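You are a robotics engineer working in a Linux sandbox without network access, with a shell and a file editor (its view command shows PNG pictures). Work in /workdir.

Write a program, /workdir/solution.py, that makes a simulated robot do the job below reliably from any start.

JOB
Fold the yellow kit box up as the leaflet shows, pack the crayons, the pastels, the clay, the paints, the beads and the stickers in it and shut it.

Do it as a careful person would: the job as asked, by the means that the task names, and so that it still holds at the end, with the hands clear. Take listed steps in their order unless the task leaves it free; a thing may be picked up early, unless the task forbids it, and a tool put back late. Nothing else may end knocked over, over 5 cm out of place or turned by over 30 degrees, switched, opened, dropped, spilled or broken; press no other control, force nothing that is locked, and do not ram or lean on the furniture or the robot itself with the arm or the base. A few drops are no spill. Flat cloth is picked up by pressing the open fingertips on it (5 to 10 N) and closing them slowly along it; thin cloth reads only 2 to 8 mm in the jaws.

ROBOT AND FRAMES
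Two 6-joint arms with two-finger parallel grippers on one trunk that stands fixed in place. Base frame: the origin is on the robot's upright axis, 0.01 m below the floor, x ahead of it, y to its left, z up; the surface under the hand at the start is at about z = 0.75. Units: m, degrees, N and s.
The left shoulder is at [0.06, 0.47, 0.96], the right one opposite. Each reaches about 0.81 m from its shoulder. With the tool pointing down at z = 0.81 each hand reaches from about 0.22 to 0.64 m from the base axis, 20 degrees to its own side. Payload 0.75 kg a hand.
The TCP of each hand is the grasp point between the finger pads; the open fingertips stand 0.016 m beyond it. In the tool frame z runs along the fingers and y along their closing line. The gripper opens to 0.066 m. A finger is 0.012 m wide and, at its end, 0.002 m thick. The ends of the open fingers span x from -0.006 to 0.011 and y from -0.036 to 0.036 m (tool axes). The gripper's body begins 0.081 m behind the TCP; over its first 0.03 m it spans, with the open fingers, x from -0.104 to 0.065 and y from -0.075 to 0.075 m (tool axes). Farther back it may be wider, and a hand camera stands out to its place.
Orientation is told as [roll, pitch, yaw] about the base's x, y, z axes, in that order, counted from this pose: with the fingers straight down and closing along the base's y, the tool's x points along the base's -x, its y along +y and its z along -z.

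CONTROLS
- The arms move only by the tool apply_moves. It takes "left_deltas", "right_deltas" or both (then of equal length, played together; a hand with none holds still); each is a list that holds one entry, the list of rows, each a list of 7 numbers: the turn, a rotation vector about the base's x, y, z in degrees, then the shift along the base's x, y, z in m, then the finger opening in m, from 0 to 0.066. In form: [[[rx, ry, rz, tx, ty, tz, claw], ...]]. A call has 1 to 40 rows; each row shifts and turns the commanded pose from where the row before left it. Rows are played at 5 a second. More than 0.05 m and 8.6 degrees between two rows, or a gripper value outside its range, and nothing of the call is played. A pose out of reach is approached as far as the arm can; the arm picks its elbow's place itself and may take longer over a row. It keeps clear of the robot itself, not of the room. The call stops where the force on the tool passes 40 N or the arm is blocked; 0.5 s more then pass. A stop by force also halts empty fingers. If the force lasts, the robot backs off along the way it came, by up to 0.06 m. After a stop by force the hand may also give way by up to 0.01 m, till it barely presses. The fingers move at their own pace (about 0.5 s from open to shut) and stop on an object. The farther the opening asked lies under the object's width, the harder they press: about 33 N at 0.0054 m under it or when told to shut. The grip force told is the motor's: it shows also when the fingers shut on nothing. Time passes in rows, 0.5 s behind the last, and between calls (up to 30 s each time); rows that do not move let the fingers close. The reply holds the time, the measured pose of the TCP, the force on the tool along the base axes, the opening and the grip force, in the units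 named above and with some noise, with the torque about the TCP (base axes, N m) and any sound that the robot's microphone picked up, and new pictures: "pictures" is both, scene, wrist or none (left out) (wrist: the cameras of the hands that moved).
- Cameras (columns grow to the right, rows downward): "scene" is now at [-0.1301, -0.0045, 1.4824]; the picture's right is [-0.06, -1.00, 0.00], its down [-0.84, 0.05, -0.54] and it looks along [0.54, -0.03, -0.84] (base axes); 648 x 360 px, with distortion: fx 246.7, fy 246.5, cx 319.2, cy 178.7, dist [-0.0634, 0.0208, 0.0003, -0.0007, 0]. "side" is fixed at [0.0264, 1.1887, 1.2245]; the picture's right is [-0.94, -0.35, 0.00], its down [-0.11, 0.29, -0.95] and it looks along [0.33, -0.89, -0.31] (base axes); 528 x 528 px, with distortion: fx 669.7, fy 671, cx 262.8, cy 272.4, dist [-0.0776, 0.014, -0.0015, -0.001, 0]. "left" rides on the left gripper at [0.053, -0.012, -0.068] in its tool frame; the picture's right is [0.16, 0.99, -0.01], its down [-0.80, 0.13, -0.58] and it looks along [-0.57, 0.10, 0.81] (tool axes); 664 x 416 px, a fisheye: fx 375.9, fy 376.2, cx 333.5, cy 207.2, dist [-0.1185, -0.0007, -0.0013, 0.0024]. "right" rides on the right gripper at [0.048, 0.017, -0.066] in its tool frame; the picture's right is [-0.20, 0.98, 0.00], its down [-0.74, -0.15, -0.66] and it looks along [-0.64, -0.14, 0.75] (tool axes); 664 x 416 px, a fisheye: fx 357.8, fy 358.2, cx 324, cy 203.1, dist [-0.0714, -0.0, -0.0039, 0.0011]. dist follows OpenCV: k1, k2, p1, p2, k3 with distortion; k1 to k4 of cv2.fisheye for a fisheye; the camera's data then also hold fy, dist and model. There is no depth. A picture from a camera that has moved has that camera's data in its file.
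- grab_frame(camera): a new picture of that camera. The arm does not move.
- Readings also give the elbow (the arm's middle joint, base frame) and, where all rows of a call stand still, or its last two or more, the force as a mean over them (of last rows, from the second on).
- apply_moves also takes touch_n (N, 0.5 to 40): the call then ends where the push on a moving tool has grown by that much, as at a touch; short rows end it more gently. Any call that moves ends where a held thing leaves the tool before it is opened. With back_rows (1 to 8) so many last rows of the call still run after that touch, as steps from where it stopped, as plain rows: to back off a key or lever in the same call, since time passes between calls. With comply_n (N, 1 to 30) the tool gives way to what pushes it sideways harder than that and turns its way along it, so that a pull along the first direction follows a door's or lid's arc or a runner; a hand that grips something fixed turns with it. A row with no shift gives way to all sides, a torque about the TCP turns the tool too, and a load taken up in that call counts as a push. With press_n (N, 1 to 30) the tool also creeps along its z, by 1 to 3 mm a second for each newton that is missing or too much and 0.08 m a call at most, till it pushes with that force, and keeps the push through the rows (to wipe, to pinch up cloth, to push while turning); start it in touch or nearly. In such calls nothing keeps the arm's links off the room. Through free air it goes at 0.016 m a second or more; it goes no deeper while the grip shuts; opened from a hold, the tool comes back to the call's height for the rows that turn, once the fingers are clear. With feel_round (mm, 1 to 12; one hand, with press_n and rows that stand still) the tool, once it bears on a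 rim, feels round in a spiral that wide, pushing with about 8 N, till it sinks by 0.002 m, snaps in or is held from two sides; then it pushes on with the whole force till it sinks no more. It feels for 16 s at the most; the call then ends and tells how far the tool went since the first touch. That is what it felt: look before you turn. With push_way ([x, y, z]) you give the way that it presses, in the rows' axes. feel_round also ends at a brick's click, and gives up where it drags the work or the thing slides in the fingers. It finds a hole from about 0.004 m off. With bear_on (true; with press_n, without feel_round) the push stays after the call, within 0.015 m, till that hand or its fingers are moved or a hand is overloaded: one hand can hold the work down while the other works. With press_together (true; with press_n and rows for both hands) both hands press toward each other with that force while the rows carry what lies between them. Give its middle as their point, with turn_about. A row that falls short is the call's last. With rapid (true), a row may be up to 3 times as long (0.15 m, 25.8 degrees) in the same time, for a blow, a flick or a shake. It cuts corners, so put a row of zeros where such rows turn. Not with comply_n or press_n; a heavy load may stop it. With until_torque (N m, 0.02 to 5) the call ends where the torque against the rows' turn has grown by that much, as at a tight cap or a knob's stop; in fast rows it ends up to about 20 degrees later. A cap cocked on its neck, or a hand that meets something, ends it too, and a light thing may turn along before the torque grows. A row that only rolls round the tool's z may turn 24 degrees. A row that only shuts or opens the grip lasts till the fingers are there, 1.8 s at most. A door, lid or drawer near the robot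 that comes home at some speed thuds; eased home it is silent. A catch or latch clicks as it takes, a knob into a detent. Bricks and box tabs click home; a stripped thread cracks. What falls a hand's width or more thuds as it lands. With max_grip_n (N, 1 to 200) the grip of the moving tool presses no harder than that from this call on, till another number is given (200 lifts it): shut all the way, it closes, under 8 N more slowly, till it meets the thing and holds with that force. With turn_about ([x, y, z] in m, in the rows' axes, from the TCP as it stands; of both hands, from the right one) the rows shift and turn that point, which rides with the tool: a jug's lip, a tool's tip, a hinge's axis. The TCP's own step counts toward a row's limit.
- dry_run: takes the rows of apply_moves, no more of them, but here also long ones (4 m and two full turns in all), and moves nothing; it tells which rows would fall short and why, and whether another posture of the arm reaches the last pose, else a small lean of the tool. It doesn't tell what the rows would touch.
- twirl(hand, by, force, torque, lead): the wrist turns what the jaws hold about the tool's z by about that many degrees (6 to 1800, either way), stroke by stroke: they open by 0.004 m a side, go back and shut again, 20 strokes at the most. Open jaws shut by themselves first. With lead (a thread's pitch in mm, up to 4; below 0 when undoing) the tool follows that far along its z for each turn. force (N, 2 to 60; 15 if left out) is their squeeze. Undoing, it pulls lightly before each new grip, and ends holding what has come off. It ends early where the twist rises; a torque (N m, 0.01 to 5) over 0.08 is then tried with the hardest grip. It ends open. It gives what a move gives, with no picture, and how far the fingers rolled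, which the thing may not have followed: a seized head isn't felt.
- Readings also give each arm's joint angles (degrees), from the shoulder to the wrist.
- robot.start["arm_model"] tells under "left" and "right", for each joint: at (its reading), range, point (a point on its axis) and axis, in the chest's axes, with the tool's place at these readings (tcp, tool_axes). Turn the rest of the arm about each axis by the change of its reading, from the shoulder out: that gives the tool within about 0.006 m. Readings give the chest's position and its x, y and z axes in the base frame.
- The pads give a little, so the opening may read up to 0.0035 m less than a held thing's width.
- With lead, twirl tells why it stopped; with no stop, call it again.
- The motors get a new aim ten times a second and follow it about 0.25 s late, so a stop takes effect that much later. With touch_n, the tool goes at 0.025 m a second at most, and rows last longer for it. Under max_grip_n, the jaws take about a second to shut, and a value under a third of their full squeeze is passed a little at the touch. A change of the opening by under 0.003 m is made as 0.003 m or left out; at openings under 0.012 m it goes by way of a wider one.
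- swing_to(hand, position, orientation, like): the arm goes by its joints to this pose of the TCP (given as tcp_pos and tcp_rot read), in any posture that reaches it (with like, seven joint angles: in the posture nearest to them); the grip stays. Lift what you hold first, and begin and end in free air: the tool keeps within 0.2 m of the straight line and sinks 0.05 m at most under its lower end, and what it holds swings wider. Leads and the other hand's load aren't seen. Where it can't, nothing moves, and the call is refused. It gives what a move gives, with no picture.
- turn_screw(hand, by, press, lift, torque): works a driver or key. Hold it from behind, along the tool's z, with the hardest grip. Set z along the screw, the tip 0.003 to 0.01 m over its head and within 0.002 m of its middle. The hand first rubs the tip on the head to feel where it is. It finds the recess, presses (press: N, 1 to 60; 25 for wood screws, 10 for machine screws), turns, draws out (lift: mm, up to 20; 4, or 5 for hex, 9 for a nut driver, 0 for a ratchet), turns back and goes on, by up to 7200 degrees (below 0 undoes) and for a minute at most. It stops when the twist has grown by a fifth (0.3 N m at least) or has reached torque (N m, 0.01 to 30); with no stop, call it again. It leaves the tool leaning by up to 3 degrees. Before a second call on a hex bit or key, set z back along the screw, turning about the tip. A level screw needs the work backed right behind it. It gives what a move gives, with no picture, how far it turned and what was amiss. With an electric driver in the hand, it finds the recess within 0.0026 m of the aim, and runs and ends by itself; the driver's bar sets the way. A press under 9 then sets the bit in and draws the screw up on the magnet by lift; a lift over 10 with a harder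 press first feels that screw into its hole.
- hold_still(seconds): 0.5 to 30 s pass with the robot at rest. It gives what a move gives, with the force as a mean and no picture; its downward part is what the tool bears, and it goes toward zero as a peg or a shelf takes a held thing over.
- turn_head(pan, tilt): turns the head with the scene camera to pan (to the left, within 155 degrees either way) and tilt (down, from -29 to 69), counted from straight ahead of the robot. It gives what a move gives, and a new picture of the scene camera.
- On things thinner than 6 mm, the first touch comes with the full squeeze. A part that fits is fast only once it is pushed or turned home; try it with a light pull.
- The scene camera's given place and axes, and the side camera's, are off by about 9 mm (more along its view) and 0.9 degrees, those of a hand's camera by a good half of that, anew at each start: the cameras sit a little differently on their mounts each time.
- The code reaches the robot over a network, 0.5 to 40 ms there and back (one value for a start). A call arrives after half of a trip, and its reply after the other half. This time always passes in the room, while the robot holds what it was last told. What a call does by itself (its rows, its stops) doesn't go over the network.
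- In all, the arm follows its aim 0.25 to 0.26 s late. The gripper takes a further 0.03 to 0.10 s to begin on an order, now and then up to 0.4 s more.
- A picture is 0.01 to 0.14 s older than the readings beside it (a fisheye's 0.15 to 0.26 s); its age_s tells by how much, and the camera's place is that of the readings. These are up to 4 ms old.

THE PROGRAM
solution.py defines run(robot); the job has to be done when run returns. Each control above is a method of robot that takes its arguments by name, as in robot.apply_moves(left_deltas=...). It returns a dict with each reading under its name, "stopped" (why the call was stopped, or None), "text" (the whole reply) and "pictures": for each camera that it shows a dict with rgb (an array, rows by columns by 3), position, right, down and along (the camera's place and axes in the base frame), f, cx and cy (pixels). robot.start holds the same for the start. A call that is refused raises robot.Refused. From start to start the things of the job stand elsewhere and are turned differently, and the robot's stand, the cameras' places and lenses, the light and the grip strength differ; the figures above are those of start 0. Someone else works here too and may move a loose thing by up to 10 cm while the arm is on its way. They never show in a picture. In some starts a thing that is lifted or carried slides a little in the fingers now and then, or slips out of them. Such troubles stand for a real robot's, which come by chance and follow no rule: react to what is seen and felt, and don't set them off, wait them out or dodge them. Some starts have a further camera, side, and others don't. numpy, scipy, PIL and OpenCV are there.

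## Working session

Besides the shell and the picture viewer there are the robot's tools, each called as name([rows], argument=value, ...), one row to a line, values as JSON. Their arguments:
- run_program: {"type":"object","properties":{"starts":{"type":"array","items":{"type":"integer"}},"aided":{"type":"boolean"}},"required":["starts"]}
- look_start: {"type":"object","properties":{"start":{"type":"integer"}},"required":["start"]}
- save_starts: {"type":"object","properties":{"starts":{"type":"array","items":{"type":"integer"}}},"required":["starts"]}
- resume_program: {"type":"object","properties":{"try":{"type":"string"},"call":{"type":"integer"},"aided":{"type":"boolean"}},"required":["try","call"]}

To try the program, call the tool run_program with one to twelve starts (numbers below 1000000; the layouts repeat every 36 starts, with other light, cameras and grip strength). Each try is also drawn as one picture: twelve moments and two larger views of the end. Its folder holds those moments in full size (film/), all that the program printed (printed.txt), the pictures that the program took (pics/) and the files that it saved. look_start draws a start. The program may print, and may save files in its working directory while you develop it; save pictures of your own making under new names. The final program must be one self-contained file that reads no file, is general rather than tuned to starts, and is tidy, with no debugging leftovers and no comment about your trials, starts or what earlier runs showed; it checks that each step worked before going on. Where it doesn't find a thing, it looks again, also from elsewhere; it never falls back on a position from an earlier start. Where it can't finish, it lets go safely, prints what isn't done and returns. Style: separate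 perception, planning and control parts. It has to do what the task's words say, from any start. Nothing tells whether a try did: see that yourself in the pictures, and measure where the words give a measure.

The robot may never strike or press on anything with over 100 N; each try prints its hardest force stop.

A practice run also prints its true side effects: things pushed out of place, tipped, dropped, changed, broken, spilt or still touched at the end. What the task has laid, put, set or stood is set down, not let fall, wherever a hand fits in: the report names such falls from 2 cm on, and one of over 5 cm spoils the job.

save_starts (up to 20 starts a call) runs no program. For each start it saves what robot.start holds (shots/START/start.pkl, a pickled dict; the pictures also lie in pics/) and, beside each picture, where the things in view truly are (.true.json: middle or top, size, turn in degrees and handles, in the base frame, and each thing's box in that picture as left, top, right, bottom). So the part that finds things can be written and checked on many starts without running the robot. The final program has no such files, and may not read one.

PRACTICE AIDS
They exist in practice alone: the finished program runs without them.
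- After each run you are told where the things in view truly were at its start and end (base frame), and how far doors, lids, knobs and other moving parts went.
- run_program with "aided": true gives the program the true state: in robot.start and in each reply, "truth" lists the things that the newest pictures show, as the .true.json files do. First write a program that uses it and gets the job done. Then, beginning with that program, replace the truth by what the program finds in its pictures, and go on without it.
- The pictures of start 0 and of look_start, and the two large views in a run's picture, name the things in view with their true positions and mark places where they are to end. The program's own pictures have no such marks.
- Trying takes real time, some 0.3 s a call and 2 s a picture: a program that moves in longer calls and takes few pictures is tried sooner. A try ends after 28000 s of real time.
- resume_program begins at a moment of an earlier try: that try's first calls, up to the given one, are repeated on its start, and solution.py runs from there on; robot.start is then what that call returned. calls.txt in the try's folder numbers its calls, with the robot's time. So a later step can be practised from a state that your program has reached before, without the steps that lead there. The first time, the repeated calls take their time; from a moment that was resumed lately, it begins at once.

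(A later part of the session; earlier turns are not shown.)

```bash
cd /workdir && cat src/70_job.py
```

```text
# ======================================================================================
# The job
# ======================================================================================
SETTING_TIME = 6  # seconds for which a crease is held so that it keeps its share of the bend
OVERSHOOT = 11 * MM  # a pushing finger that gets this far beyond its aim has lost the card
PACK_GRIP = 10  # newtons


class Job:
    def __init__(self, arms):
        self.arms, self.world, self.watcher = arms, arms.world, Watcher(arms)

    def make_room(self, *groups):
        """Plans the easiest step of the first group; first slides the box if that eases a step of each group."""
        for drags_left in (3, 2, 1, 0):
            choices = [pairings(self.world, steps) for steps in groups]
            teams = [best_team(self.world, pairs) for pairs in choices]
            costs = [team.cost for team in teams]
            drag = max(costs) > EASY and drags_left and better_placement(self.world, choices, sum(costs) - 0.5)
            if not drag:
                break
            self.attempt(self.drag, drag)
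            self.watcher.survey()
        if teams[0] is NO_TEAM:
            raise Failure("there is no room for the hands")
        return teams[0][1:]

    def attempt(self, action, *plans):
        """Tells whether an action ran to its end; if not, the hands back off."""
        try:
            action(*plans)
        except Failure as failure:
            R.say('FAILED', str(failure)[:80])
            self.arms.back_off()
            return False
        return True

    def play(self, phase, *plans, **options):
        paths = {plan.hand: plan.stroke[phase] for plan in plans if phase in plan.stroke}
        if paths:
            self.arms.move(paths, **options)

    def begin(self, *plans):
        self.arms.swing({**PARKING, **self.arms.first_stations(*plans)})
        self.play("approach", *plans, rest=1)
        self.arms.settle(plans[0].hand)

    def drag(self, plan):
        self.begin(plan)
        self.play("grip", plan, max_grip_n=25, rest=4)
        self.play("drag", plan, rest=1)
        self.world.move_box(plan.make.keywords["motion"])
        self.play("release", plan, max_grip_n=200)
        self.play("leave", plan)

    def hold_down(self, worker, holder):
        """The holding hand presses the box down and leans against the push that is to come."""
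        pushes = [point.load * [1, 1, 0, 0, 0, 0] for phase in worker.stroke.values() for point in phase]
        hold = holder.stroke["hold"][0]
        self.arms.land({plan.hand: plan.stroke["land"][0] for plan in (worker, holder) if "land" in plan.stroke})
        self.play("grip", holder, rest=3)
        self.arms.move({holder.hand: [hold, hold._replace(load=hold.load - 0.5 * max(pushes, key=np.linalg.norm))]})

    def wedge(self, worker, inward):
        """Slides the outer finger up to a flap's edge; it hops higher if it sticks to the table."""
        arms, hand = self.arms, worker.hand
        arms.land({hand: worker.stroke["land"][0]})
        for height in (0, MM, 2 * MM):
            arms.move({hand: [shifted(point, height * Z) for point in worker.stroke["hop"]]})
            R.say('hop %.1f z %.1f' % (arms.miss(hand) @ inward / MM, arms.miss(hand)[2] / MM))
            if arms.miss(hand) @ inward > -3 * MM:
                break
        self.play("wedge", worker)
        R.say('wedge %.1f z %.1f' % (arms.miss(hand) @ inward / MM, arms.miss(hand)[2] / MM))

    def pry(self, worker):
        """Works the outer finger under a flat flap's edge."""
        arms, hand, jog = self.arms, worker.hand, worker.stroke["jog"][0]
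        inward, table = unit(jog.load[:3] * [1, 1, 0]), arms.lower_finger(hand)[2]
        wanted = jog.tip[2, 3] - worker.stroke["land"][0].tip[2, 3]
        for _ in range(3):
            self.wedge(worker, inward)
            if arms.miss(hand) @ inward < OVERSHOOT:
                break
            arms.offsets[hand] = arms.offsets[hand] - 3 * MM * inward
            self.play("retreat", worker)
        else:
            raise Failure("the finger slides over the card")
        for _ in range(4):
            arms.move({hand: [jog]}, rest=1)
            rise = arms.lower_finger(hand)[2] - table
            if rise > 0.65 * wanted:
                break
            jog = shifted(jog, (wanted - rise) * Z)
        R.say('rise %.1f in %.1f' % (rise / MM, arms.miss(hand) @ inward / MM))
        if arms.miss(hand) @ inward < OVERSHOOT:
            arms.offsets[hand] = arms.offsets[hand] + np.clip(arms.miss(hand) @ inward, -5 * MM, 5 * MM) * inward
        self.play("back", worker)
        self.wedge(worker, inward)
        if "loosen" in worker.stroke:
            self.play("loosen", worker)
            self.play("retreat", worker)
            self.wedge(worker, inward)

    def fold(self, worker, holder):
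        self.begin(worker, holder)
        self.hold_down(worker, holder)
        if "wedge" in worker.stroke:
            self.pry(worker)
        self.play("grip", worker, rest=3)
        self.play("lift", worker)
        self.play("fold", worker)
        self.arms.wait(SETTING_TIME)
        self.play("unload", worker)
        self.play("leave", worker)
        self.play("leave", holder)

    def lock_front(self, worker, holder):
        self.begin(worker, holder)
        self.hold_down(worker, holder)
        self.play("stand", worker, max_grip_n=30)
        self.play("roll", worker)
        clicks = self.arms.clicks
        for _ in range(5):
            for phase, rest in (("close", 2), ("squeeze", 7), ("rock", 3)):
                self.play(phase, worker, max_grip_n=30, rest=rest)
            if self.arms.servos[worker.hand].width < 0.013:
                for phase, grip in (("regrip", 10), ("drag", 10), ("home", 20)):
                    self.play(phase, worker, max_grip_n=grip, rest=6)
            self.play("reopen", worker, max_grip_n=200)
            if self.arms.clicks > clicks:
                break
        else:
            raise Failure("the tabs do not click home")
        self.play("leave", worker)
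        self.play("leave", holder)

    def shut_lid(self, swing, holder):
        """The right hand swings the lid over and hands it to the left one, which tucks the flap in."""
        self.begin(swing, holder)
        self.hold_down(swing, holder)
        self.play("fold", swing, rest=2)
        self.play("straddle", swing, rest=3)
        self.play("leave", holder)
        self.play("lower", swing)
        self.watcher.survey({"back wall": 89, "lid": 66}, lid_chain(89, 140)[0], busy=swing.hand)
        _, _, tuck, backer = best_team(self.world, pairings(self.world, [TUCK_FLAP]))
        if not tuck:
            raise Failure("the flap is out of reach")
        for plan, before in ((tuck, ()), (backer, (swing,))):
            self.play("leave", *before)
            self.arms.swing(self.arms.first_stations(plan))
            self.play("approach", plan)
            self.play("meet", plan)
        self.play("hold", tuck, backer)
        self.play("unload", tuck, backer, rest=1)
        self.world.expect({"lid flap": 87 * DEG})
        self.play("open", tuck)
        self.press_home(tuck)
        self.play("leave", backer)

    def press_lid(self, plan, idle):
        self.begin(plan, idle)
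        self.press_home(plan)

    def press_home(self, plan):
        """Presses ever harder till the lid is down."""
        pressing = plan.stroke["press"][0]
        for factor in (1, 3, 6):
            self.arms.move({plan.hand: [pressing._replace(load=factor * pressing.load)]}, rest=1)
            R.say('pressed %.1f' % (self.arms.miss(plan.hand)[2] / MM))
            if self.arms.miss(plan.hand)[2] < 0:
                break
        self.arms.wait(SETTING_TIME)
        self.play("leave", plan)

    def perform(self, *groups):
        """Does the easiest step of the first group and looks at the result; returns the step if it has worked."""
        step, worker, holder = self.make_room(*groups)
        action = {front_locking: self.lock_front, lid_swinging: self.shut_lid, lid_pressing: self.press_lid}.get(step.make, self.fold)
        before = self.world.angles
        finished = self.attempt(action, worker, holder)
        self.watcher.survey(step.outcome, before)
        return step if finished and self.has_worked(step) else None

    def work_off(self, steps):
        """Does steps till the pictures show that each has worked."""
        for _ in range(len(steps) + 3):
            done = self.perform(steps)
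            steps = [step for step in steps if step is not done]
            if not steps:
                return
        if not all(map(self.has_worked, steps)):
            raise Failure(f"the {next(iter(steps[0].outcome))} does not stay folded")

    def has_worked(self, step):
        return self.world.angles[next(iter(step.outcome))] >= step.least * DEG

    def is_holding(self, plan):
        return abs(self.arms.servos[plan.hand].width - plan.make.keywords["pack"].size[1]) < 0.009

    def set_down(self, plan):
        arms, hand = self.arms, plan.hand
        arms.swing({hand: arms.station(hand, plan.stroke["lift"][-1])}, carrying=True)
        self.play("lower", plan, rest=1, carrying=True)
        arms.settle(hand)
        self.play("sink", plan, carrying=True)
        arms.land({hand: plan.stroke["set"][0]})
        self.play("release", plan, max_grip_n=200, rest=3)
        self.play("leave", plan)

    def transfer(self, take, put):
        self.begin(take)
        self.play("reach", take, rest=1)
        self.play("grip", take, max_grip_n=PACK_GRIP, rest=7)
        if not self.is_holding(take):
            raise Failure("the fingers have missed the pack")
        self.play("lift", take, carrying=True)
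        try:
            self.set_down(put)
        except Slip:
            raise
        except Failure:
            if self.arms.servos[put.hand].target.width == 0 and self.is_holding(take):
                self.play("lift", put, carrying=True)
                self.set_down(take)
            raise

    def pack(self, name):
        """Lays a pack in its place in the box; one that is hard to take is first set down nearer."""
        world = self.world
        pack = self.watcher.search(name)
        for _ in range(7):
            if pack and is_packed(world, pack):
                self.watcher.loose.remove(name)
                world.things.pop(name, None)
                return
            team = NO_TEAM
            if pack:
                world.things[name] = pack
                team = plan_transfer(world, name, slots(world, name))
                if team is NO_TEAM:
                    team = plan_transfer(world, name, list(nearer_spots(world, name)), tilts=(-24, -12, 0, 12, 24))
            moved = team is not NO_TEAM and self.attempt(self.transfer, team.worker, team.holder)
            pack = moved and self.watcher.inspect(name, team.holder.make.keywords["pack"]) or self.watcher.search(name)
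        raise Failure(f"the {name} cannot be brought into the box")

    def fold_box(self, groups=FOLDING):
        for steps in groups:
            self.work_off(steps)
            if steps[0] is LOCK_FRONT:
                self.world.locked = list(LOCK_FRONT.outcome)
                self.world.expect({name: angle * DEG for name, angle in LOCK_FRONT.outcome.items()})

    def pack_box(self):
        things = self.world.things
        self.make_room(*([packing_step(name, [nearer_hand(things[name])] if name in things else HANDS)] for name in self.watcher.loose))
        for name in list(self.watcher.loose):
            self.pack(name)

    def shut_box(self):
        self.watcher.survey()
        for _ in range(7):
            turn = lid_turn(self.world)
            if turn > 175:
                return
            steps = [PRESS_LID] if turn > 160 else [SWING_LID, TUCK_FLAP] if turn > 8 else [LIFT_LID, SWING_LID, TUCK_FLAP]
            self.perform(*([step] for step in steps))
        raise Failure("the lid does not stay shut")
```

```bash
cd /workdir && cat src/57_steps.py
```

```text
# ======================================================================================
# Planning: the steps, and where the box has to stand for them
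# ======================================================================================
LEANS = (-40, -30, -20, -10, 0, 10, 20, 30, 40)
HOLD_SPOTS = {"floor": (-0.06, -0.02, 0.02, 0.06), "middle": (-0.02, 0, 0.02), "front": (-0.04, -0.01), "back": (0.06, 0.17),
              "lid": (0.17, 0.2, 0.26)}
# Two rows with room for the fingers between the packs, and for the lid's wings and flap around them.
SLOTS = {"crayons": (-0.047, -0.029), "clay": (0.009, -0.04), "paints": (0.056, -0.04),
         "beads": (-0.054, 0.055), "stickers": (-0.003, 0.054), "pastels": (0.052, 0.043)}
BESIDE_PACKS = ["floor", "back wall", "lid", "left side", "right side"]
MIDDLE = np.array([0.38, 0.03])  # where both hands reach the box well
EASY = 3.0  # a cost at which moving the box is not worth while
# `outcome` holds the angles that a step leaves behind; it has worked if the first of them is `least` or more.
Step = namedtuple("Step", "hands make choices touched spot outcome least")


def family(name):
    """A panel, its parent and all that hangs on it."""
    members = [name]
    for child in HINGES:
        if PANELS[child].parent in members:
            members.append(child)
    return members + [PANELS[name].parent]


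def side_step(side):
    name = side + " side"
    choices = dict(along=(-0.07, -0.04, -0.01, 0.01, 0.04, 0.07), lean=LEANS, flip=FLIPS, last_tilt=(0, 20))
    return Step(HANDS, partial(flap_folding, name=name, bend=148 * DEG, press=7), choices, family(name), "floor",
                {name: 86, side + " front ear": -10, side + " back ear": -12}, 74)


def ear_step(name, bend):
    hand, spot = ("left", "back") if "front" in name else ("right", "front")
    choices = dict(lean=(0, 10, 20, 30), bearing=(-75, -50, -25, 0, 25, 50, 75), flip=FLIPS)
    touched = family(name) + ["floor", "front wall", "wall top", "inner wall", "back wall", "lid"]
    return Step([hand], partial(ear_folding, name=name, bend=bend * DEG), choices, touched, spot, {name: 0.58 * bend}, 55)


def lid_part_step(name, bend, press, least):
    along = (-0.05, -0.025, 0, 0.025, 0.05) if name == "lid flap" else (-0.025, 0, 0.025, 0.05)
    choices = dict(along=along, lean=LEANS, flip=FLIPS, last_tilt=(-20, 0, 20))
    return Step(["right"], partial(flap_folding, name=name, bend=bend * DEG, press=press), choices, family("lid"), "lid",
                {name: 0.6 * bend}, least)


RAISE_FRONT = Step(["left"], front_raising, dict(along=(-0.025, 0, 0.025), lean=LEANS, flip=FLIPS, last_tilt=(15, 30)),
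                   family("front wall"), "middle", {"front wall": 46, "wall top": 28, "inner wall": 26}, 32)
LOCK_FRONT = Step(["left"], front_locking, dict(lean=LEANS, flip=FLIPS),
                  family("front wall") + ["left front ear", "right front ear"], "floor",
                  {"front wall": 90, "wall top": 80, "inner wall": 100, "left side": 89, "right side": 89,
                   "left front ear": 90, "right front ear": 90}, 80)
LIFT_LID = Step(["right"], lid_lifting,
                dict(name=("left lid wing", "right lid wing"), along=(0, 0.025), pitch=(5, 15, 25, 35), flip=FLIPS),
                ["lid", "left lid wing", "right lid wing"], "wall", {"back wall": 16}, 10)
SWING_LID = Step(["right"], lid_swinging, dict(along=(-0.02, 0, 0.02), lean=LEANS, flip=FLIPS, tilt=(38, 45)),
                 NAMES, "wall", {"lid": 93, "back wall": 88}, 0)
TUCK_FLAP = Step(["left"], flap_tucking, dict(lean=LEANS, flip=FLIPS), NAMES, "behind", {}, 0)
PRESS_LID = Step(HANDS, lid_pressing, dict(lean=(10, 25, 40), bearing=(-30, 0, 30), spin=(0, 180)), NAMES, None, SWING_LID.outcome, 0)
FOLDING = [[side_step(side) for side in HANDS],
           [ear_step(side + " front ear", 135) for side in HANDS],
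           [RAISE_FRONT],
           [LOCK_FRONT],
           [ear_step(side + " back ear", 145) for side in HANDS],
           [lid_part_step(side + " lid wing", 162, 3, 89) for side in HANDS] + [lid_part_step("lid flap", 88, 0, 40)]]


def holds(world, hand, spot):
    if spot is None:
        return Options(world, hand, staying, dict(q=[PARKED[hand]]))
    if spot == "behind":
        return Options(world, hand, backing, dict(lean=(30, 40, 50), spin=FLIPS), NAMES)
    if spot == "wall":
        return Options(world, hand, wall_holding, dict(along=(0.03, 0.04, 0.05), lean=(30, 38, 46), flip=FLIPS),
                       family("front wall") + ["right front ear"])
    flat = [name for name, frame in panel_frames(world.angles).items() if frame[2, 2] > 0.99]
    choices = dict(x=(-0.04, 0.0, 0.04), y=HOLD_SPOTS[spot], lean=(15, 28, 38), bearing=(-50, -25, 0, 25, 50), spin=(0, 180))
    return Options(world, hand, holding, choices, flat)


def lookouts(world, hand, *places):
    choices = dict(y=places, height=(0.26, 0.36), lean=(24, 36), bearing=range(-100, 101, 25), spin=(0, 180))
    return Options(world, hand, surveying, choices, margin=0.02)


def plan_view(world, point):
    """An easy way for either hand to look steeply down at a point."""
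    def slant(plan):
        eye = plan.stroke["approach"][0].tip @ inverse(TIP) @ world.mounts[plan.hand]
        return 1 - unit(eye[:3, 3] - point)[2]

    choices = dict(target=[transform(inverse(world.box), point)], distance=(0.2, 0.25), lean=(10, 25, 40),
                   bearing=(-60, -30, 0, 30, 60), spin=(0, 180))
    return cheapest(plan._replace(cost=plan.cost + 10 * slant(plan))
                    for hand in HANDS for plan in Options(world, hand, viewing, choices, margin=0.015).plans())


def slots(world, name):
    """A pack in its place in the box, either way round."""
    size = world.things.get(name, PACKS[name]).size
    return [Solid(world.box @ level_pose(*SLOTS[name], CARD + size[2] / 2, turn), size) for turn in (-np.pi / 2, np.pi / 2)]


def packing_step(name, hands):
    def make(world, hand, way, lean):
        return handling(world, hand, slots(world, name)[way], lean, 0, 1)

    return Step(hands, make, dict(way=(0, 1), lean=(-12, 0, 12)), BESIDE_PACKS, None, {}, 0)


def nearer_hand(solid):
    return HANDS[int(solid.pose[1, 3] < 0)]


def is_packed(world, pack):
    return np.all(np.abs(transform(inverse(world.box), corners(pack)) - (0, 0.005, 0)) < (0.087, 0.085, WALL))


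def nearer_spots(world, name):
    """A pack at free places on the table where it is easier to take, its length toward the nearer shoulder."""
    pack, room = world.things[name], Room(world)
    others = [each != name for each in room.names]
    shoulder = world.kinematics[nearer_hand(pack)].shoulder
    for bearing, distance in itertools.product(np.arange(-40, 41, 10) * DEG, (0.33, 0.39, 0.45, 0.51)):
        spot = level_pose(*shoulder[:2] + distance * polar(bearing), world.table + pack.size[2] / 2, bearing)
        gaps = solid_gaps(np.array([[[*spot[:3, 3], np.hypot(*pack.size[:2]) / 2]]]), room.frames({}), room.halves)
        if gaps[0, others].min() > 0.012 and within(world.table_outline, spot[:3, 3], 0.07):
            yield pack._replace(pose=spot)


def plan_transfer(world, name, goals, tilts=(0,)):
    """The easiest way to take a pack and, with the same grasp, to set it down at one of the goals."""
    grasps, teams = dict(lean=(-36, -24, -12, 0, 12, 24, 36), tilt=tilts, flip=FLIPS), [NO_TEAM]
    touched = [name, *BESIDE_PACKS]
    for hand in HANDS:
        for take in Options(world, hand, handling, dict(pack=[world.things[name]], **grasps), touched).plans()[:8]:
            grasp = {key: [take.make.keywords[key]] for key in grasps}
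            teams += [Team(take.cost + put.cost + (grasp["tilt"][0] / 20) ** 2, None, take, put)
                      for put in Options(world, hand, handling, dict(pack=goals, **grasp), touched).plans()]
    return cheapest(teams)


def pairings(world, steps):
    """The options of the working and of the holding hand for each of some steps of one kind."""
    holders = {hand: holds(world, other(hand), steps[0].spot) for hand in steps[0].hands}
    return [(step, Options(world, hand, step.make, step.choices, step.touched), holders[hand])
            for step in steps for hand in step.hands]


def placements(world):
    """Motions that slide the box to another place on the table without touching the leaflet or the robot, and their costs."""
    room, box = Room(world), world.box
    names, frames, halves = (each[len(PANELS):] for each in (room.names, room.frames({}), room.halves))
    packs = np.array([name in PACKS for name in names])
    rim = transform(inverse(box), world.edge_points()[::6])
    for dx, dy, turn in itertools.product(np.linspace(-0.125, 0.125, 11), np.linspace(-0.16, 0.16, 9), np.linspace(-40, 40, 9)):
        goal = pose(box[:3, 3] + (dx, dy, 0), rotation(Z * turn * DEG) @ box[:3, :3])
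        if goal[0, 0] < -0.7 and within(world.table_outline, transform(goal, PANELS["floor"].outline), -0.01).all():
            sweep = np.array([transform(blend(box, goal, share), rim) for share in np.linspace(0, 1, 7)])
            gaps = solid_gaps(np.pad(sweep, ((0, 0), (0, 0), (0, 1))), frames, halves).min(2)
            if np.all(gaps[:, ~packs] > np.minimum(gaps[0, ~packs] - MM, 0.012)):
                travel = np.linalg.norm(sweep[-1] - sweep[0], axis=1).max()
                straying = np.diff(np.linalg.norm([box[:2, 3] - MIDDLE, goal[:2, 3] - MIDDLE], axis=1))[0]
                yield travel * (4 + 25 * np.mean(gaps[1:, packs] < 0.005, 0).sum()) + 3 * straying, goal @ inverse(box)


def lid_turn(world):
    """Degrees by which the lid has come round; 180 when it is shut."""
    return (world.angles["back wall"] + world.angles["lid"]) / DEG


def plan_drag(world, motion):
    standing = [name for name in ("left side", "right side") if world.angles[name] > 65 * DEG]
    if not standing or lid_turn(world) > 125:
        return None
    choices = dict(name=standing, along=(-0.05, 0, 0.05), lean=(-35, -18, 0, 18, 35), flip=FLIPS)
    plans = [plan for hand in HANDS for plan in Options(world, hand, partial(dragging, motion=motion), choices, NAMES + list(PACKS)).plans()]
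    return cheapest(plans)


def better_placement(world, groups, least):
    """The drag to a place of the box at which groups of pairings cost less than `least`, the drag included, or None."""
    def reach_cost(motion):
        return sum(min(sum(options.reach(motion)[1].min(initial=np.inf) for options in pair) for _, *pair in pairs) for pairs in groups)

    best = None
    places = sorted(((cost + reach_cost(motion), cost, motion) for cost, motion in placements(world)), key=lambda entry: entry[0])
    for tried, (bound, cost, motion) in enumerate(places):
        if bound + 0.02 * tried >= least:
            break
        cost += sum(best_team(world, pairs, motion).cost for pairs in groups)
        drag = cost < least and plan_drag(world, motion)
        if drag and cost + 0.3 * drag.cost < least:
            best, least = drag, cost + 0.3 * drag.cost
    return best
```

```bash
cd /workdir && cat src/55_strokes.py
```

```text
# ======================================================================================
# Planning: the strokes. Angles that are chosen among are in degrees.
# ======================================================================================
CREASE_TORQUE = (0, 14, 28, 70), (0.1, 1.2, 1.3, 0.75)  # degrees of bend, N m for each metre of crease
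HOLD_FORCE = -19 * Z
EAR_FORCE, FLAP_FORCE = 0.7, 3.0
HOVER, LANDING, CARRYING, GRIP_DEPTH = 0.075, 0.003, 0.08, 0.011
FLIPS = (1, -1)


def tool_axes(pointing, closing):
    along = unit(pointing)
    across = unit(closing - along * (along @ closing))
    return np.stack([cross(across, along), across, along], 1)


def leaning(world, hand, point, lean, bearing, spin=0):
    """Tool axes in the box's frame, leaning toward the hand's shoulder or `bearing` degrees off that way."""
    home = transform(inverse(world.box), world.kinematics[hand].shoulder) - point
    toward = rotation(Z * bearing * DEG) @ unit(home * [1, 1, 0])
    axes = tool_axes(-Z * np.cos(lean * DEG) - toward * np.sin(lean * DEG), cross(toward, Z))
    return axes @ rotation(Z * spin * DEG)


def tip_lift(axes):
    """How far the middle of a leaning fingertip is above its lowest corner."""
    return 0.0049 * abs(axes[2, 0])


def waypoint(world, point, axes, width, pace=MEDIUM, force=np.zeros(3), lever=0.0, angles=None, heading=None):
    """A waypoint from a pose and a force in the box's frame; the force acts `lever` along the closing line."""
    box = world.box
    tip, force = box @ pose(point, axes), box[:3, :3] @ force
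    return Waypoint(tip, width, pace, np.r_[force, cross(lever * tip[:3, 1], force)], angles, heading)


def viewing(world, hand, target, distance, lean, bearing, spin):
    """The hand's camera looks past the fingers at a point."""
    axes = leaning(world, hand, target, lean, bearing, spin)
    eye = pose(axes=axes) @ inverse(TIP) @ world.mounts[hand]
    return {"approach": [waypoint(world, target - transform(eye, distance * unit((0, -0.15, 1))), axes, OPEN, FAST)]}


def surveying(world, hand, y, height, lean, bearing, spin):
    """The hand's camera looks down from over the box's middle line, whence all walls show against the table."""
    axes = leaning(world, hand, y * Y, lean, bearing, spin)
    eye = pose(axes=axes) @ inverse(TIP) @ world.mounts[hand]
    return eye[2, 2] < -0.95 and {"approach": [waypoint(world, (0, y, height) - eye[:3, 3], axes, 0.004, FAST)]}


def holding(world, hand, x, y, lean, bearing, spin):
    """Both fingertips press the flat card onto the table."""
    axes = leaning(world, hand, (x, y, 0), lean, bearing, spin)
    pressing = waypoint(world, (x, y, CARD + tip_lift(axes)), axes, OPEN, SLOW, HOLD_FORCE)
    return {"approach": [raised(pressing, HOVER), raised(pressing, 0.008)],
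            "land": [pressing._replace(load=0.4 * pressing.load)],
            "hold": [pressing],
            "leave": [raised(pressing, 0), raised(pressing, HOVER)]}


class Crease:
    """Places the open hand across a level crease. Points are (outward, up) from the crease."""

    def __init__(self, world, name, along, lean, flip):
        panel = PANELS[name]
        self.world, self.axis, self.outward, self.flip = world, panel.axis, cross(Z, panel.axis), flip
        self.origin = panel.pivot + along * np.abs(panel.axis)
        self.upright = tool_axes(-Z * np.cos(lean * DEG) - np.abs(panel.axis) * np.sin(lean * DEG), flip * self.outward)

    def vector(self, pair):
        return pair[0] * self.outward + pair[1] * Z

    def edge(self, name):
        """How far outward a flat panel ends."""
        outline = PANELS[name].outline - self.origin
        corners = np.c_[outline @ self.axis, outline @ self.outward]
        return max(a[1] + (b[1] - a[1]) * a[0] / (a[0] - b[0])
                   for a, b in zip(corners, np.roll(corners, -1, 0)) if a[0] * b[0] <= 0 and a[0] != b[0])

    def place(self, finger, point, tilt, width=OPEN, bearer=0, **more):
        """The tip of the outer (+1) or inner (-1) finger at a point, the hand tilted outward."""
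        axes = rotation(-self.axis * tilt * DEG) @ self.upright
        middle = self.origin + self.vector(point) - finger * self.flip * axes[:, 1] * width / 2
        return waypoint(self.world, middle + tip_lift(axes) * Z, axes, width, lever=bearer * self.flip * width / 2, **more)

    def push(self, edge, direction, tilt, force=0.0, squeeze=0.0, gap=0.0, overlap=0.011, **more):
        """The outer finger behind a panel that ends at `edge` and runs at the angle `direction`.

        `force` acts across the panel and `squeeze` along it.
        """
        face, normal = max(direction, (84.5 - tilt) * DEG), polar(direction + np.pi / 2)
        point = edge - CARD / 2 * normal - overlap * polar(face) - gap * polar(face + np.pi / 2)
        point[1] = max(point[1], -MM)
        return self.place(1, point, tilt, bearer=1, force=self.vector(force * normal - squeeze * polar(direction)), **more)

    def prying(self, length, tilt, jog, lift):
        """The outer finger slides along the table to a cut edge and jogs it up, to get farther under it each time."""
        def at(gap, height, down, push, **more):
            return self.place(1, (length + gap, height - MM), tilt, bearer=1, pace=SLOW, force=self.vector((-push, -down)), **more)

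        heading = self.world.box[:3, :3] @ self.vector((-0.4, 1))
        return {"approach": [raised(at(0.007, 0, 0, 0), height) for height in (HOVER, 0.008)],
                "land": [at(0.007, 0, 5, 0)],
                "hop": [at(0.007, 0.001, 0, 0), at(0.0035, 0.001, 0, 0)],
                "wedge": [at(0.0035, 0, 0, 0), at(0.0035, 0, 4, 0), at(0.002, 0, 4, 3)]
                + [at(0, 0, down, 6, heading=heading) for down in np.linspace(4, 1, 9)],
                "jog": [at(0, jog, -0.5, 6, heading=heading)],
                "back": [at(0, jog, 0, 1.5), at(0.007, jog, 0, 0), at(0.007, jog, 0, 0), at(0.007, 0.001, 0, 0)],
                "retreat": [at(0.009, lift, 0, 0), at(0.009, lift, 0, 0), at(0.009, 0.002, 0, 0)]}


def crease_length(name):
    return np.ptp(PANELS[name].outline @ PANELS[name].axis)


def steps(start, end, size):
    return np.linspace(start, end, max(2, int(np.ceil(abs(end - start) / size)) + 1))


def flap_folding(world, hand, name, bend, press, along, lean, flip, last_tilt, first_tilt=11):
    """Pries a flap off the table if it is flat, and folds it over to the angle `bend`."""
    crease = Crease(world, name, along, lean, flip)
    length, start = crease.edge(name), max(world.angles[name], 0)

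    def at(angle, loaded=False, press=0.0, gap=0.0):
        turned = (angle - start) / DEG
        force = loaded * np.interp(turned, *CREASE_TORQUE) * crease_length(name) / length
        squeeze = loaded * np.interp(angle / DEG, (28, 68), (6, 0))
        overlap = min(length * np.sin(start) + np.interp(turned, (30, 70), (0.0015, 0.011)), 0.011)
        return crease.push(length * polar(angle), angle, np.interp(angle / DEG, (40, 120), (first_tilt, last_tilt)),
                           force + press, squeeze, gap, overlap, pace=SLOW if turned < 40 else MEDIUM, angles={name: angle})

    lift, rest = [at(start + angle * DEG, True) for angle in (0, 7, 14, 21, 28, 35)], 0.55 * bend
    if start < 15 * DEG:
        stroke = {**crease.prying(length, first_tilt, 3.5 * MM, 0.024), "loosen": lift, "lift": lift}
    else:
        stroke = {"approach": [raised(at(start, gap=0.008), 0.05), at(start, gap=0.008)], "lift": lift}
    stroke["fold"] = [at(angle, True) for angle in steps(start + 44 * DEG, bend, 11 * DEG)] + [at(bend, True, press)]
    stroke["unload"] = [at(angle) for angle in steps(bend, rest, 20 * DEG)] + [at(rest, gap=0.006)]
    stroke["leave"] = [raised(stroke["unload"][-1], 0.04)]
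    return stroke


def shifted(start, shift):
    return start._replace(tip=pose(shift) @ start.tip)


def raised(start, height):
    return shifted(start, height * Z)._replace(pace=FAST, load=NO_LOAD)


def ear_folding(world, hand, name, bend, lean, bearing, flip):
    """One finger sweeps an ear inward to the angle `bend`; it pushes low so as not to tip the side wall."""
    panel, width = PANELS[name], 0.04
    aim = np.sign(panel.pivot) * (0.108, EAR_CREASE + 0.046, 0)
    pointing = leaning(world, hand, panel.pivot, lean, bearing)[:, 2]
    tipping = []

    def at(angle, push=0.0, gap=0.0):
        frame, facing = (panel_frames({**world.angles, name: each})[name] for each in (angle, np.clip(angle, 0, 80 * DEG)))
        axes = tool_axes(pointing, -flip * facing[:3, 2])
        finger = aim + (FINGER_EDGES * [1, flip, 1]) @ axes.T @ frame[:3, :3]
        finger = finger[within(panel.outline, finger)]
        contact = finger[np.argmax(finger[:, 2])]
        tipping.append(np.cos(angle) * (contact[2] - finger[:4, 2].max()))
        point = transform(frame, aim - (contact[2] + gap) * Z) - flip * axes[:, 1] * width / 2
        return waypoint(world, point, axes, width, force=push * frame[:3, 2], angles={name: angle})

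    start, rest = world.angles[name], 0.55 * bend
    stroke = {"approach": [raised(at(start, gap=0.016), 0.06), at(start, gap=0.012)],
              "fold": [at(angle, EAR_FORCE) for angle in steps(start, bend, 15 * DEG)],
              "unload": [at(angle) for angle in steps(bend, rest, 20 * DEG)] + [at(rest, gap=0.008)],
              "leave": [raised(at(rest, gap=0.008), 0.06)]}
    return stroke if max(tipping) < 3 * MM else None


def dragging(world, hand, motion, name, along, lean, flip):
    """Takes a standing side wall between the fingers and slides the box by `motion`."""
    angle = world.angles[name]
    around = Crease(world, name, along, lean, flip).place(0, 0.03 * polar(angle), 90 - angle / DEG, 0.045)
    shares = (blend(world.box, motion @ world.box, share) @ inverse(world.box) for share in np.linspace(0, 1, 6))
    way = [around._replace(tip=pose(MM * Z) @ share @ around.tip, width=0) for share in shares]
    return {"approach": [raised(around, 0.05), around], "grip": way[:1], "drag": way[1:],
            "release": [way[-1]._replace(width=0.03)], "leave": [raised(way[-1]._replace(width=0.03), 0.05)]}


def front_chain(wall, curl):
    """With the front wall at one angle and the two creases above it sharing another: angles, edge, direction."""
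    angles = {"front wall": wall, "wall top": curl / 2, "inner wall": curl / 2}
    edge = WALL * polar(wall) + 0.007 * polar(wall + curl / 2) + 0.0465 * polar(wall + curl)
    return angles, edge, wall + curl


def front_raising(world, hand, along, lean, flip, last_tilt, first_tilt=12):
    """Pries up the end of the front flaps, stands the front wall up and curls the inner wall over."""
    crease = Crease(world, "front wall", along, lean, flip)
    start = world.angles["front wall"] / DEG, (world.angles["wall top"] + world.angles["inner wall"]) / DEG

    def at(wall, curl, force=0.0, gap=0.0):
        angles, edge, direction = front_chain(wall * DEG, curl * DEG)
        squeeze = np.interp(wall + curl, (18, 50), (4.5, 0)) if force else 0
        return crease.push(edge, direction, np.interp(wall + curl, (50, 170), (first_tilt, last_tilt)), force, squeeze, gap,
                           np.interp(wall + curl + 3 * sum(start), (30, 70), (0.003, 0.014)), pace=SLOW if force else MEDIUM,
                           width=np.interp(wall + curl, (50, 110), (OPEN, 0.03)), angles=angles)

    if sum(start) < 10:
        stroke = crease.prying(crease.edge("inner wall"), first_tilt, 0.01, 0.036)
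    else:
        stroke = {"approach": [raised(at(*start, gap=0.015), 0.05), at(*start, gap=0.015)]}
    ways = {"lift": ((0, 0, 0.2), (3, 3, 0.5), (7, 7, 1.1), (12, 11, 2), (18, 13, 2.3)),
            "fold": ((22, 25, 2), (27, 38, 2), (35, 48, 2), (47, 52, 2), (60, 54, 2), (70, 57, 2.5), (76, 65, 3), (77, 78, 3), (78, 92, 3))}
    for phase, states in ways.items():
        stroke[phase] = [at(*state) for state in states if sum(state[:2]) > sum(start) - 5] or [at(*start)]
    stroke["unload"] = [at(*state) for state in ((70, 78), (56, 62), (40, 48))] + [at(40, 48, gap=0.008)]
    stroke["leave"] = [raised(stroke["unload"][-1], 0.03)]
    return stroke


def front_locking(world, hand, lean, flip):
    """The outer finger stands the front wall up and the inner one rolls the inner wall down over the ears.

    Its tabs scrape on the floor, so the hand rocks while it squeezes; that lifts them over to their slots.
    """
    crease, height = Crease(world, "front wall", 0, lean, flip), 0.04

    def standing(wall, force=0.0, gap=0.0):
        normal = polar(wall + np.pi / 2)
        return crease.place(1, height * polar(wall) - CARD / 2 * normal + (gap, 0), np.interp(wall / DEG, (50, 90), (50, 62)),
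                            force=crease.vector(force * normal), angles=front_chain(wall, 50 * DEG)[0])

    def rolling(curl):
        angles, edge, direction = front_chain(np.pi / 2, curl * DEG)
        point = edge - 0.013 * polar(direction) - CARD / 2 * polar(direction + np.pi / 2)
        across, up = CARD / 2 - point[0], max(point[1] - height, 0)
        return crease.place(-1, point, np.arctan2(up, across) / DEG, np.hypot(across, up), pace=SLOW, angles=angles,
                            force=crease.vector((np.interp(curl, (90, 130), (-2, 0)), np.interp(curl, (40, 100), (0, -3)))))

    def astride(outward, up, width, down=0, tilt=0, pace=MEDIUM):
        return crease.place(0, (outward, up), tilt, width, pace=pace, force=-down * Z, angles=front_chain(np.pi / 2, np.pi)[0])

    start, middle = world.angles["front wall"], -0.0035
    return {"approach": [raised(standing(start, gap=0.018), 0.03), standing(start, gap=0.018)],
            "stand": [standing(wall, 2) for wall in steps(start, np.pi / 2, 12 * DEG)],
            "roll": [rolling(curl) for curl in (36, 36, 55, 70, 85, 100, 115, 130)],
            "close": [rolling(145), astride(-0.0125, 0.007, 0.028, 4, pace=SLOW)],
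            "squeeze": [astride(-0.008, 0.007, 0)],
            "rock": [astride(-0.005, 0.008, 0, tilt=15, pace=SLOW)] * 5 + [astride(middle, 0.008, 0)],
            "regrip": [astride(middle, 0.008, 0.014)] * 3 + [astride(middle, 0.017, width) for width in (0.014, 0.014, 0)],
            "drag": [astride(middle, 0.014, 0, 7), astride(middle, 0.012, 0, 14)],
            "home": [astride(middle, 0.009, 0, 18)],
            "reopen": [astride(middle, 0.01, 0), astride(middle, 0.01, 0.024), astride(middle, 0.014, 0.024)],
            "leave": [astride(middle, 0.018, 0.04), raised(astride(middle, 0.018, 0.04), 0.06)]}


def handling(world, hand, pack, lean, tilt, flip):
    """The fingers take a pack across its width, or set it down and let go of it."""
    _, width, height = pack.size
    axes = pack.pose[:3, :3] @ rotation(X * tilt * DEG) @ rotation(Y * lean * DEG) @ tool_axes(-Z, flip * Y)
    wide, loose = min(width + 0.018, OPEN), min(width + 0.007, OPEN)
    rise = max(height - GRIP_DEPTH, 0.004 + wide / 2 * abs(axes[2, 1])) - height / 2 + tip_lift(axes)
    around = Waypoint(pose(pack.pose[:3, 3] + rise * Z, axes), wide)
    gripping, released = around._replace(width=0), around._replace(width=loose)
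    return {"approach": [raised(around, CARRYING), raised(around, 0.022)], "reach": [around], "grip": [gripping],
            "lift": [shifted(gripping, 0.02 * Z), raised(gripping, CARRYING)],
            "lower": [shifted(gripping, 0.026 * Z)], "sink": [shifted(gripping, 0.009 * Z)],
            "set": [gripping._replace(pace=SLOW, load=np.r_[-3 * Z, 0, 0, 0])],
            "release": [gripping, released], "leave": [shifted(released, 0.02 * Z), raised(released, CARRYING)]}


def staying(world, hand, q):
    return {"approach": [Waypoint(world.tip(hand, q), OPEN)]}


def wall_holding(world, hand, along, lean, flip):
    """Grips the locked front wall from aside and bears down on it; gets away from under the raised lid."""
    crease, lid_up = Crease(world, "front wall", along, lean, flip), {"back wall": np.pi / 2, "lid": 22 * DEG, "lid flap": 80 * DEG}
    around, above, away = (crease.place(0, point, tilt, 0.036, angles=lid_up)
                           for point, tilt in (((-0.0035, 0.03), 0), ((-0.0035, 0.064), 16), ((0.08, 0.08), 16)))
    gripping = around._replace(width=0)
    return {"approach": [raised(above, 0.02), around], "grip": [gripping],
            "hold": [gripping._replace(load=np.r_[-10 * Z, 0, 0, 0])],
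            "leave": [gripping, around, above, away]}


def lid_lifting(world, hand, name, along, pitch, flip):
    """Takes a wing and swings lid and back wall up together, far enough for a finger to get behind them."""
    wing, start = world.angles[name], world.angles["back wall"]
    flat = Crease(world, name, along, pitch, flip).place(0, 0.024 * polar(wing), 90 - wing / DEG, 0.036)

    def at(angle, width, force=0.0):
        frame = world.box @ panel_frames({**world.angles, "back wall": angle})["lid"]
        return Waypoint(frame @ inverse(world.box) @ flat.tip, width, MEDIUM, np.r_[force * frame[:3, 2], 0, 0, 0], {"back wall": angle})

    bend = 55 * DEG
    rest = 0.56 * bend
    return {"approach": [raised(at(start, 0.036), 0.05), at(start, 0.036)], "grip": [at(start, 0)],
            "fold": [at(angle, 0, 1.3) for angle in steps(start, bend, 10 * DEG)[1:]],
            "unload": [at(angle, 0) for angle in steps(bend, rest, 10 * DEG)],
            "leave": [at(rest, 0.036)] * 3 + [raised(at(rest, 0.036), 0.06)]}


def lid_chain(wall, turn):
    """With the back wall and the lid at these angles to the table: the creases' angles and the lid's far edge."""
    return {"back wall": wall * DEG, "lid": (turn - wall) * DEG}, WALL * polar(wall * DEG) + LID * polar(turn * DEG)


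def lid_swinging(world, hand, along, lean, flip, tilt):
    """One finger gets behind the raised lid and swings it up with the back wall. Then the other one
    comes down on the flap, so that the push goes straight down and the box needs no holding."""
    crease = Crease(world, "back wall", along, lean, flip)
    first_wall, flap = max(world.angles["back wall"] / DEG, 12), world.angles["lid flap"]
    start = first_wall + world.angles["lid"] / DEG

    def at(turn, force=0.0, gap=0.0, short=0.0, width=OPEN):
        angles, ridge = lid_chain(min(first_wall + max((turn - start) / 2, turn - start - 10), 89), turn)
        return crease.push(ridge, turn * DEG, np.interp(turn, (60, 116, 134, 155), (50, tilt, tilt - 18, 42)),
                           force, np.interp(turn, (98, 116, 125, 155), (0, 2.5, 2, 0.5)), gap,
                           np.interp(turn, (30, 70, 100, 134, 155), (0.023, 0.033, 0.02, 0.02, 0.085)) - short, width=width, angles=angles)

    outside, astride = at(start, gap=0.02, short=0.043), 0.02 * np.sin(flap) / np.sin(flap + (tilt - 64) * DEG)
    return {"approach": [raised(outside, 0.02), outside, at(start, gap=0.02)],
            "fold": [at(turn, 1.3) for turn in steps(start, 116, 9)],
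            "straddle": [at(116, 1.3, width=astride)],
            "lower": [at(turn, 1.3, width=width) for turn, width in ((125, astride), (134, astride), (145, 0.02), (155, 0.012))],
            "leave": [raised(at(155, width=0.012), 0.03)]}


def flap_tucking(world, hand, lean, flip):
    """The outer finger lowers the lid while the inner one holds the flap back till it is behind the front wall.

    The flap then springs against that wall, which keeps the box shut.
    """
    crease = Crease(world, "back wall", 0, lean, flip)

    def at(turn, flap, reach, push=0.0, press=0.6, width=None, tilt=None, pace=SLOW):
        angles, ridge = lid_chain(89, turn)
        on_lid = ridge - 0.022 * polar(turn * DEG) + CARD / 2 * polar((turn - 90) * DEG)
        span = on_lid - ridge - reach * polar((turn + flap) * DEG)
        return crease.place(1, on_lid, tilt or -np.arctan2(*span[::-1]) / DEG, width or np.linalg.norm(span), pace=pace,
                            force=crease.vector((push, -press)), angles={**angles, "lid flap": flap * DEG})

    first, aloft = at(155, 55, 0.034), dict(width=0.05, tilt=14)
    return {"approach": [raised(first, 0.04), raised(first, 0.012)], "meet": [at(158, 60, 0.032)],
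            "hold": [at(158, 102, 0.028, FLAP_FORCE), at(164, 102, 0.028, FLAP_FORCE), at(171, 98, 0.02, FLAP_FORCE)],
            "unload": [at(171, 98, 0.02, FLAP_FORCE / 2)] + [at(171, 98, 0.02)] * 2,
            "open": [at(171, 95, 0, width=0.05, tilt=-20, pace=MEDIUM), at(173, 95, 0, pace=MEDIUM, **aloft)],
            "press": [at(180, 90, 0, press=2, **aloft)],
            "leave": [at(180, 90, 0, press=0, **aloft), raised(at(180, 90, 0, **aloft), 0.07)]}


def lid_pressing(world, hand, lean, bearing, spin):
    """The fingertips press the lid down once its flap is tucked in."""
    point = np.array([0, -0.05, WALL + CARD])
    pressing = waypoint(world, point, leaning(world, hand, point, lean, bearing, spin), 0.02, SLOW, -2 * Z)
    return {"approach": [raised(pressing, 0.08), raised(pressing, 0.055)], "press": [pressing],
            "leave": [raised(pressing, 0), raised(pressing, 0.07)]}


def backing(world, hand, lean, spin):
    """Both fingertips stand behind the back wall and take the push on the flap."""
    axes = tool_axes(-Z * np.cos(lean * DEG) - Y * np.sin(lean * DEG), spin * X)

    def at(gap, push=0.0):
        return waypoint(world, (0, HALF_DEPTH + 0.005 + gap, 0.03), axes, OPEN, SLOW, -push * Y, angles=lid_chain(89, 158)[0])

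    return {"approach": [raised(at(0.025), 0.04), at(0.022)], "meet": [at(0)], "hold": [at(0, FLAP_FORCE)] * 3,
            "unload": [at(0, FLAP_FORCE / 3), at(0), at(0.002)], "leave": [at(0.02), raised(at(0.02), 0.06)]}
```

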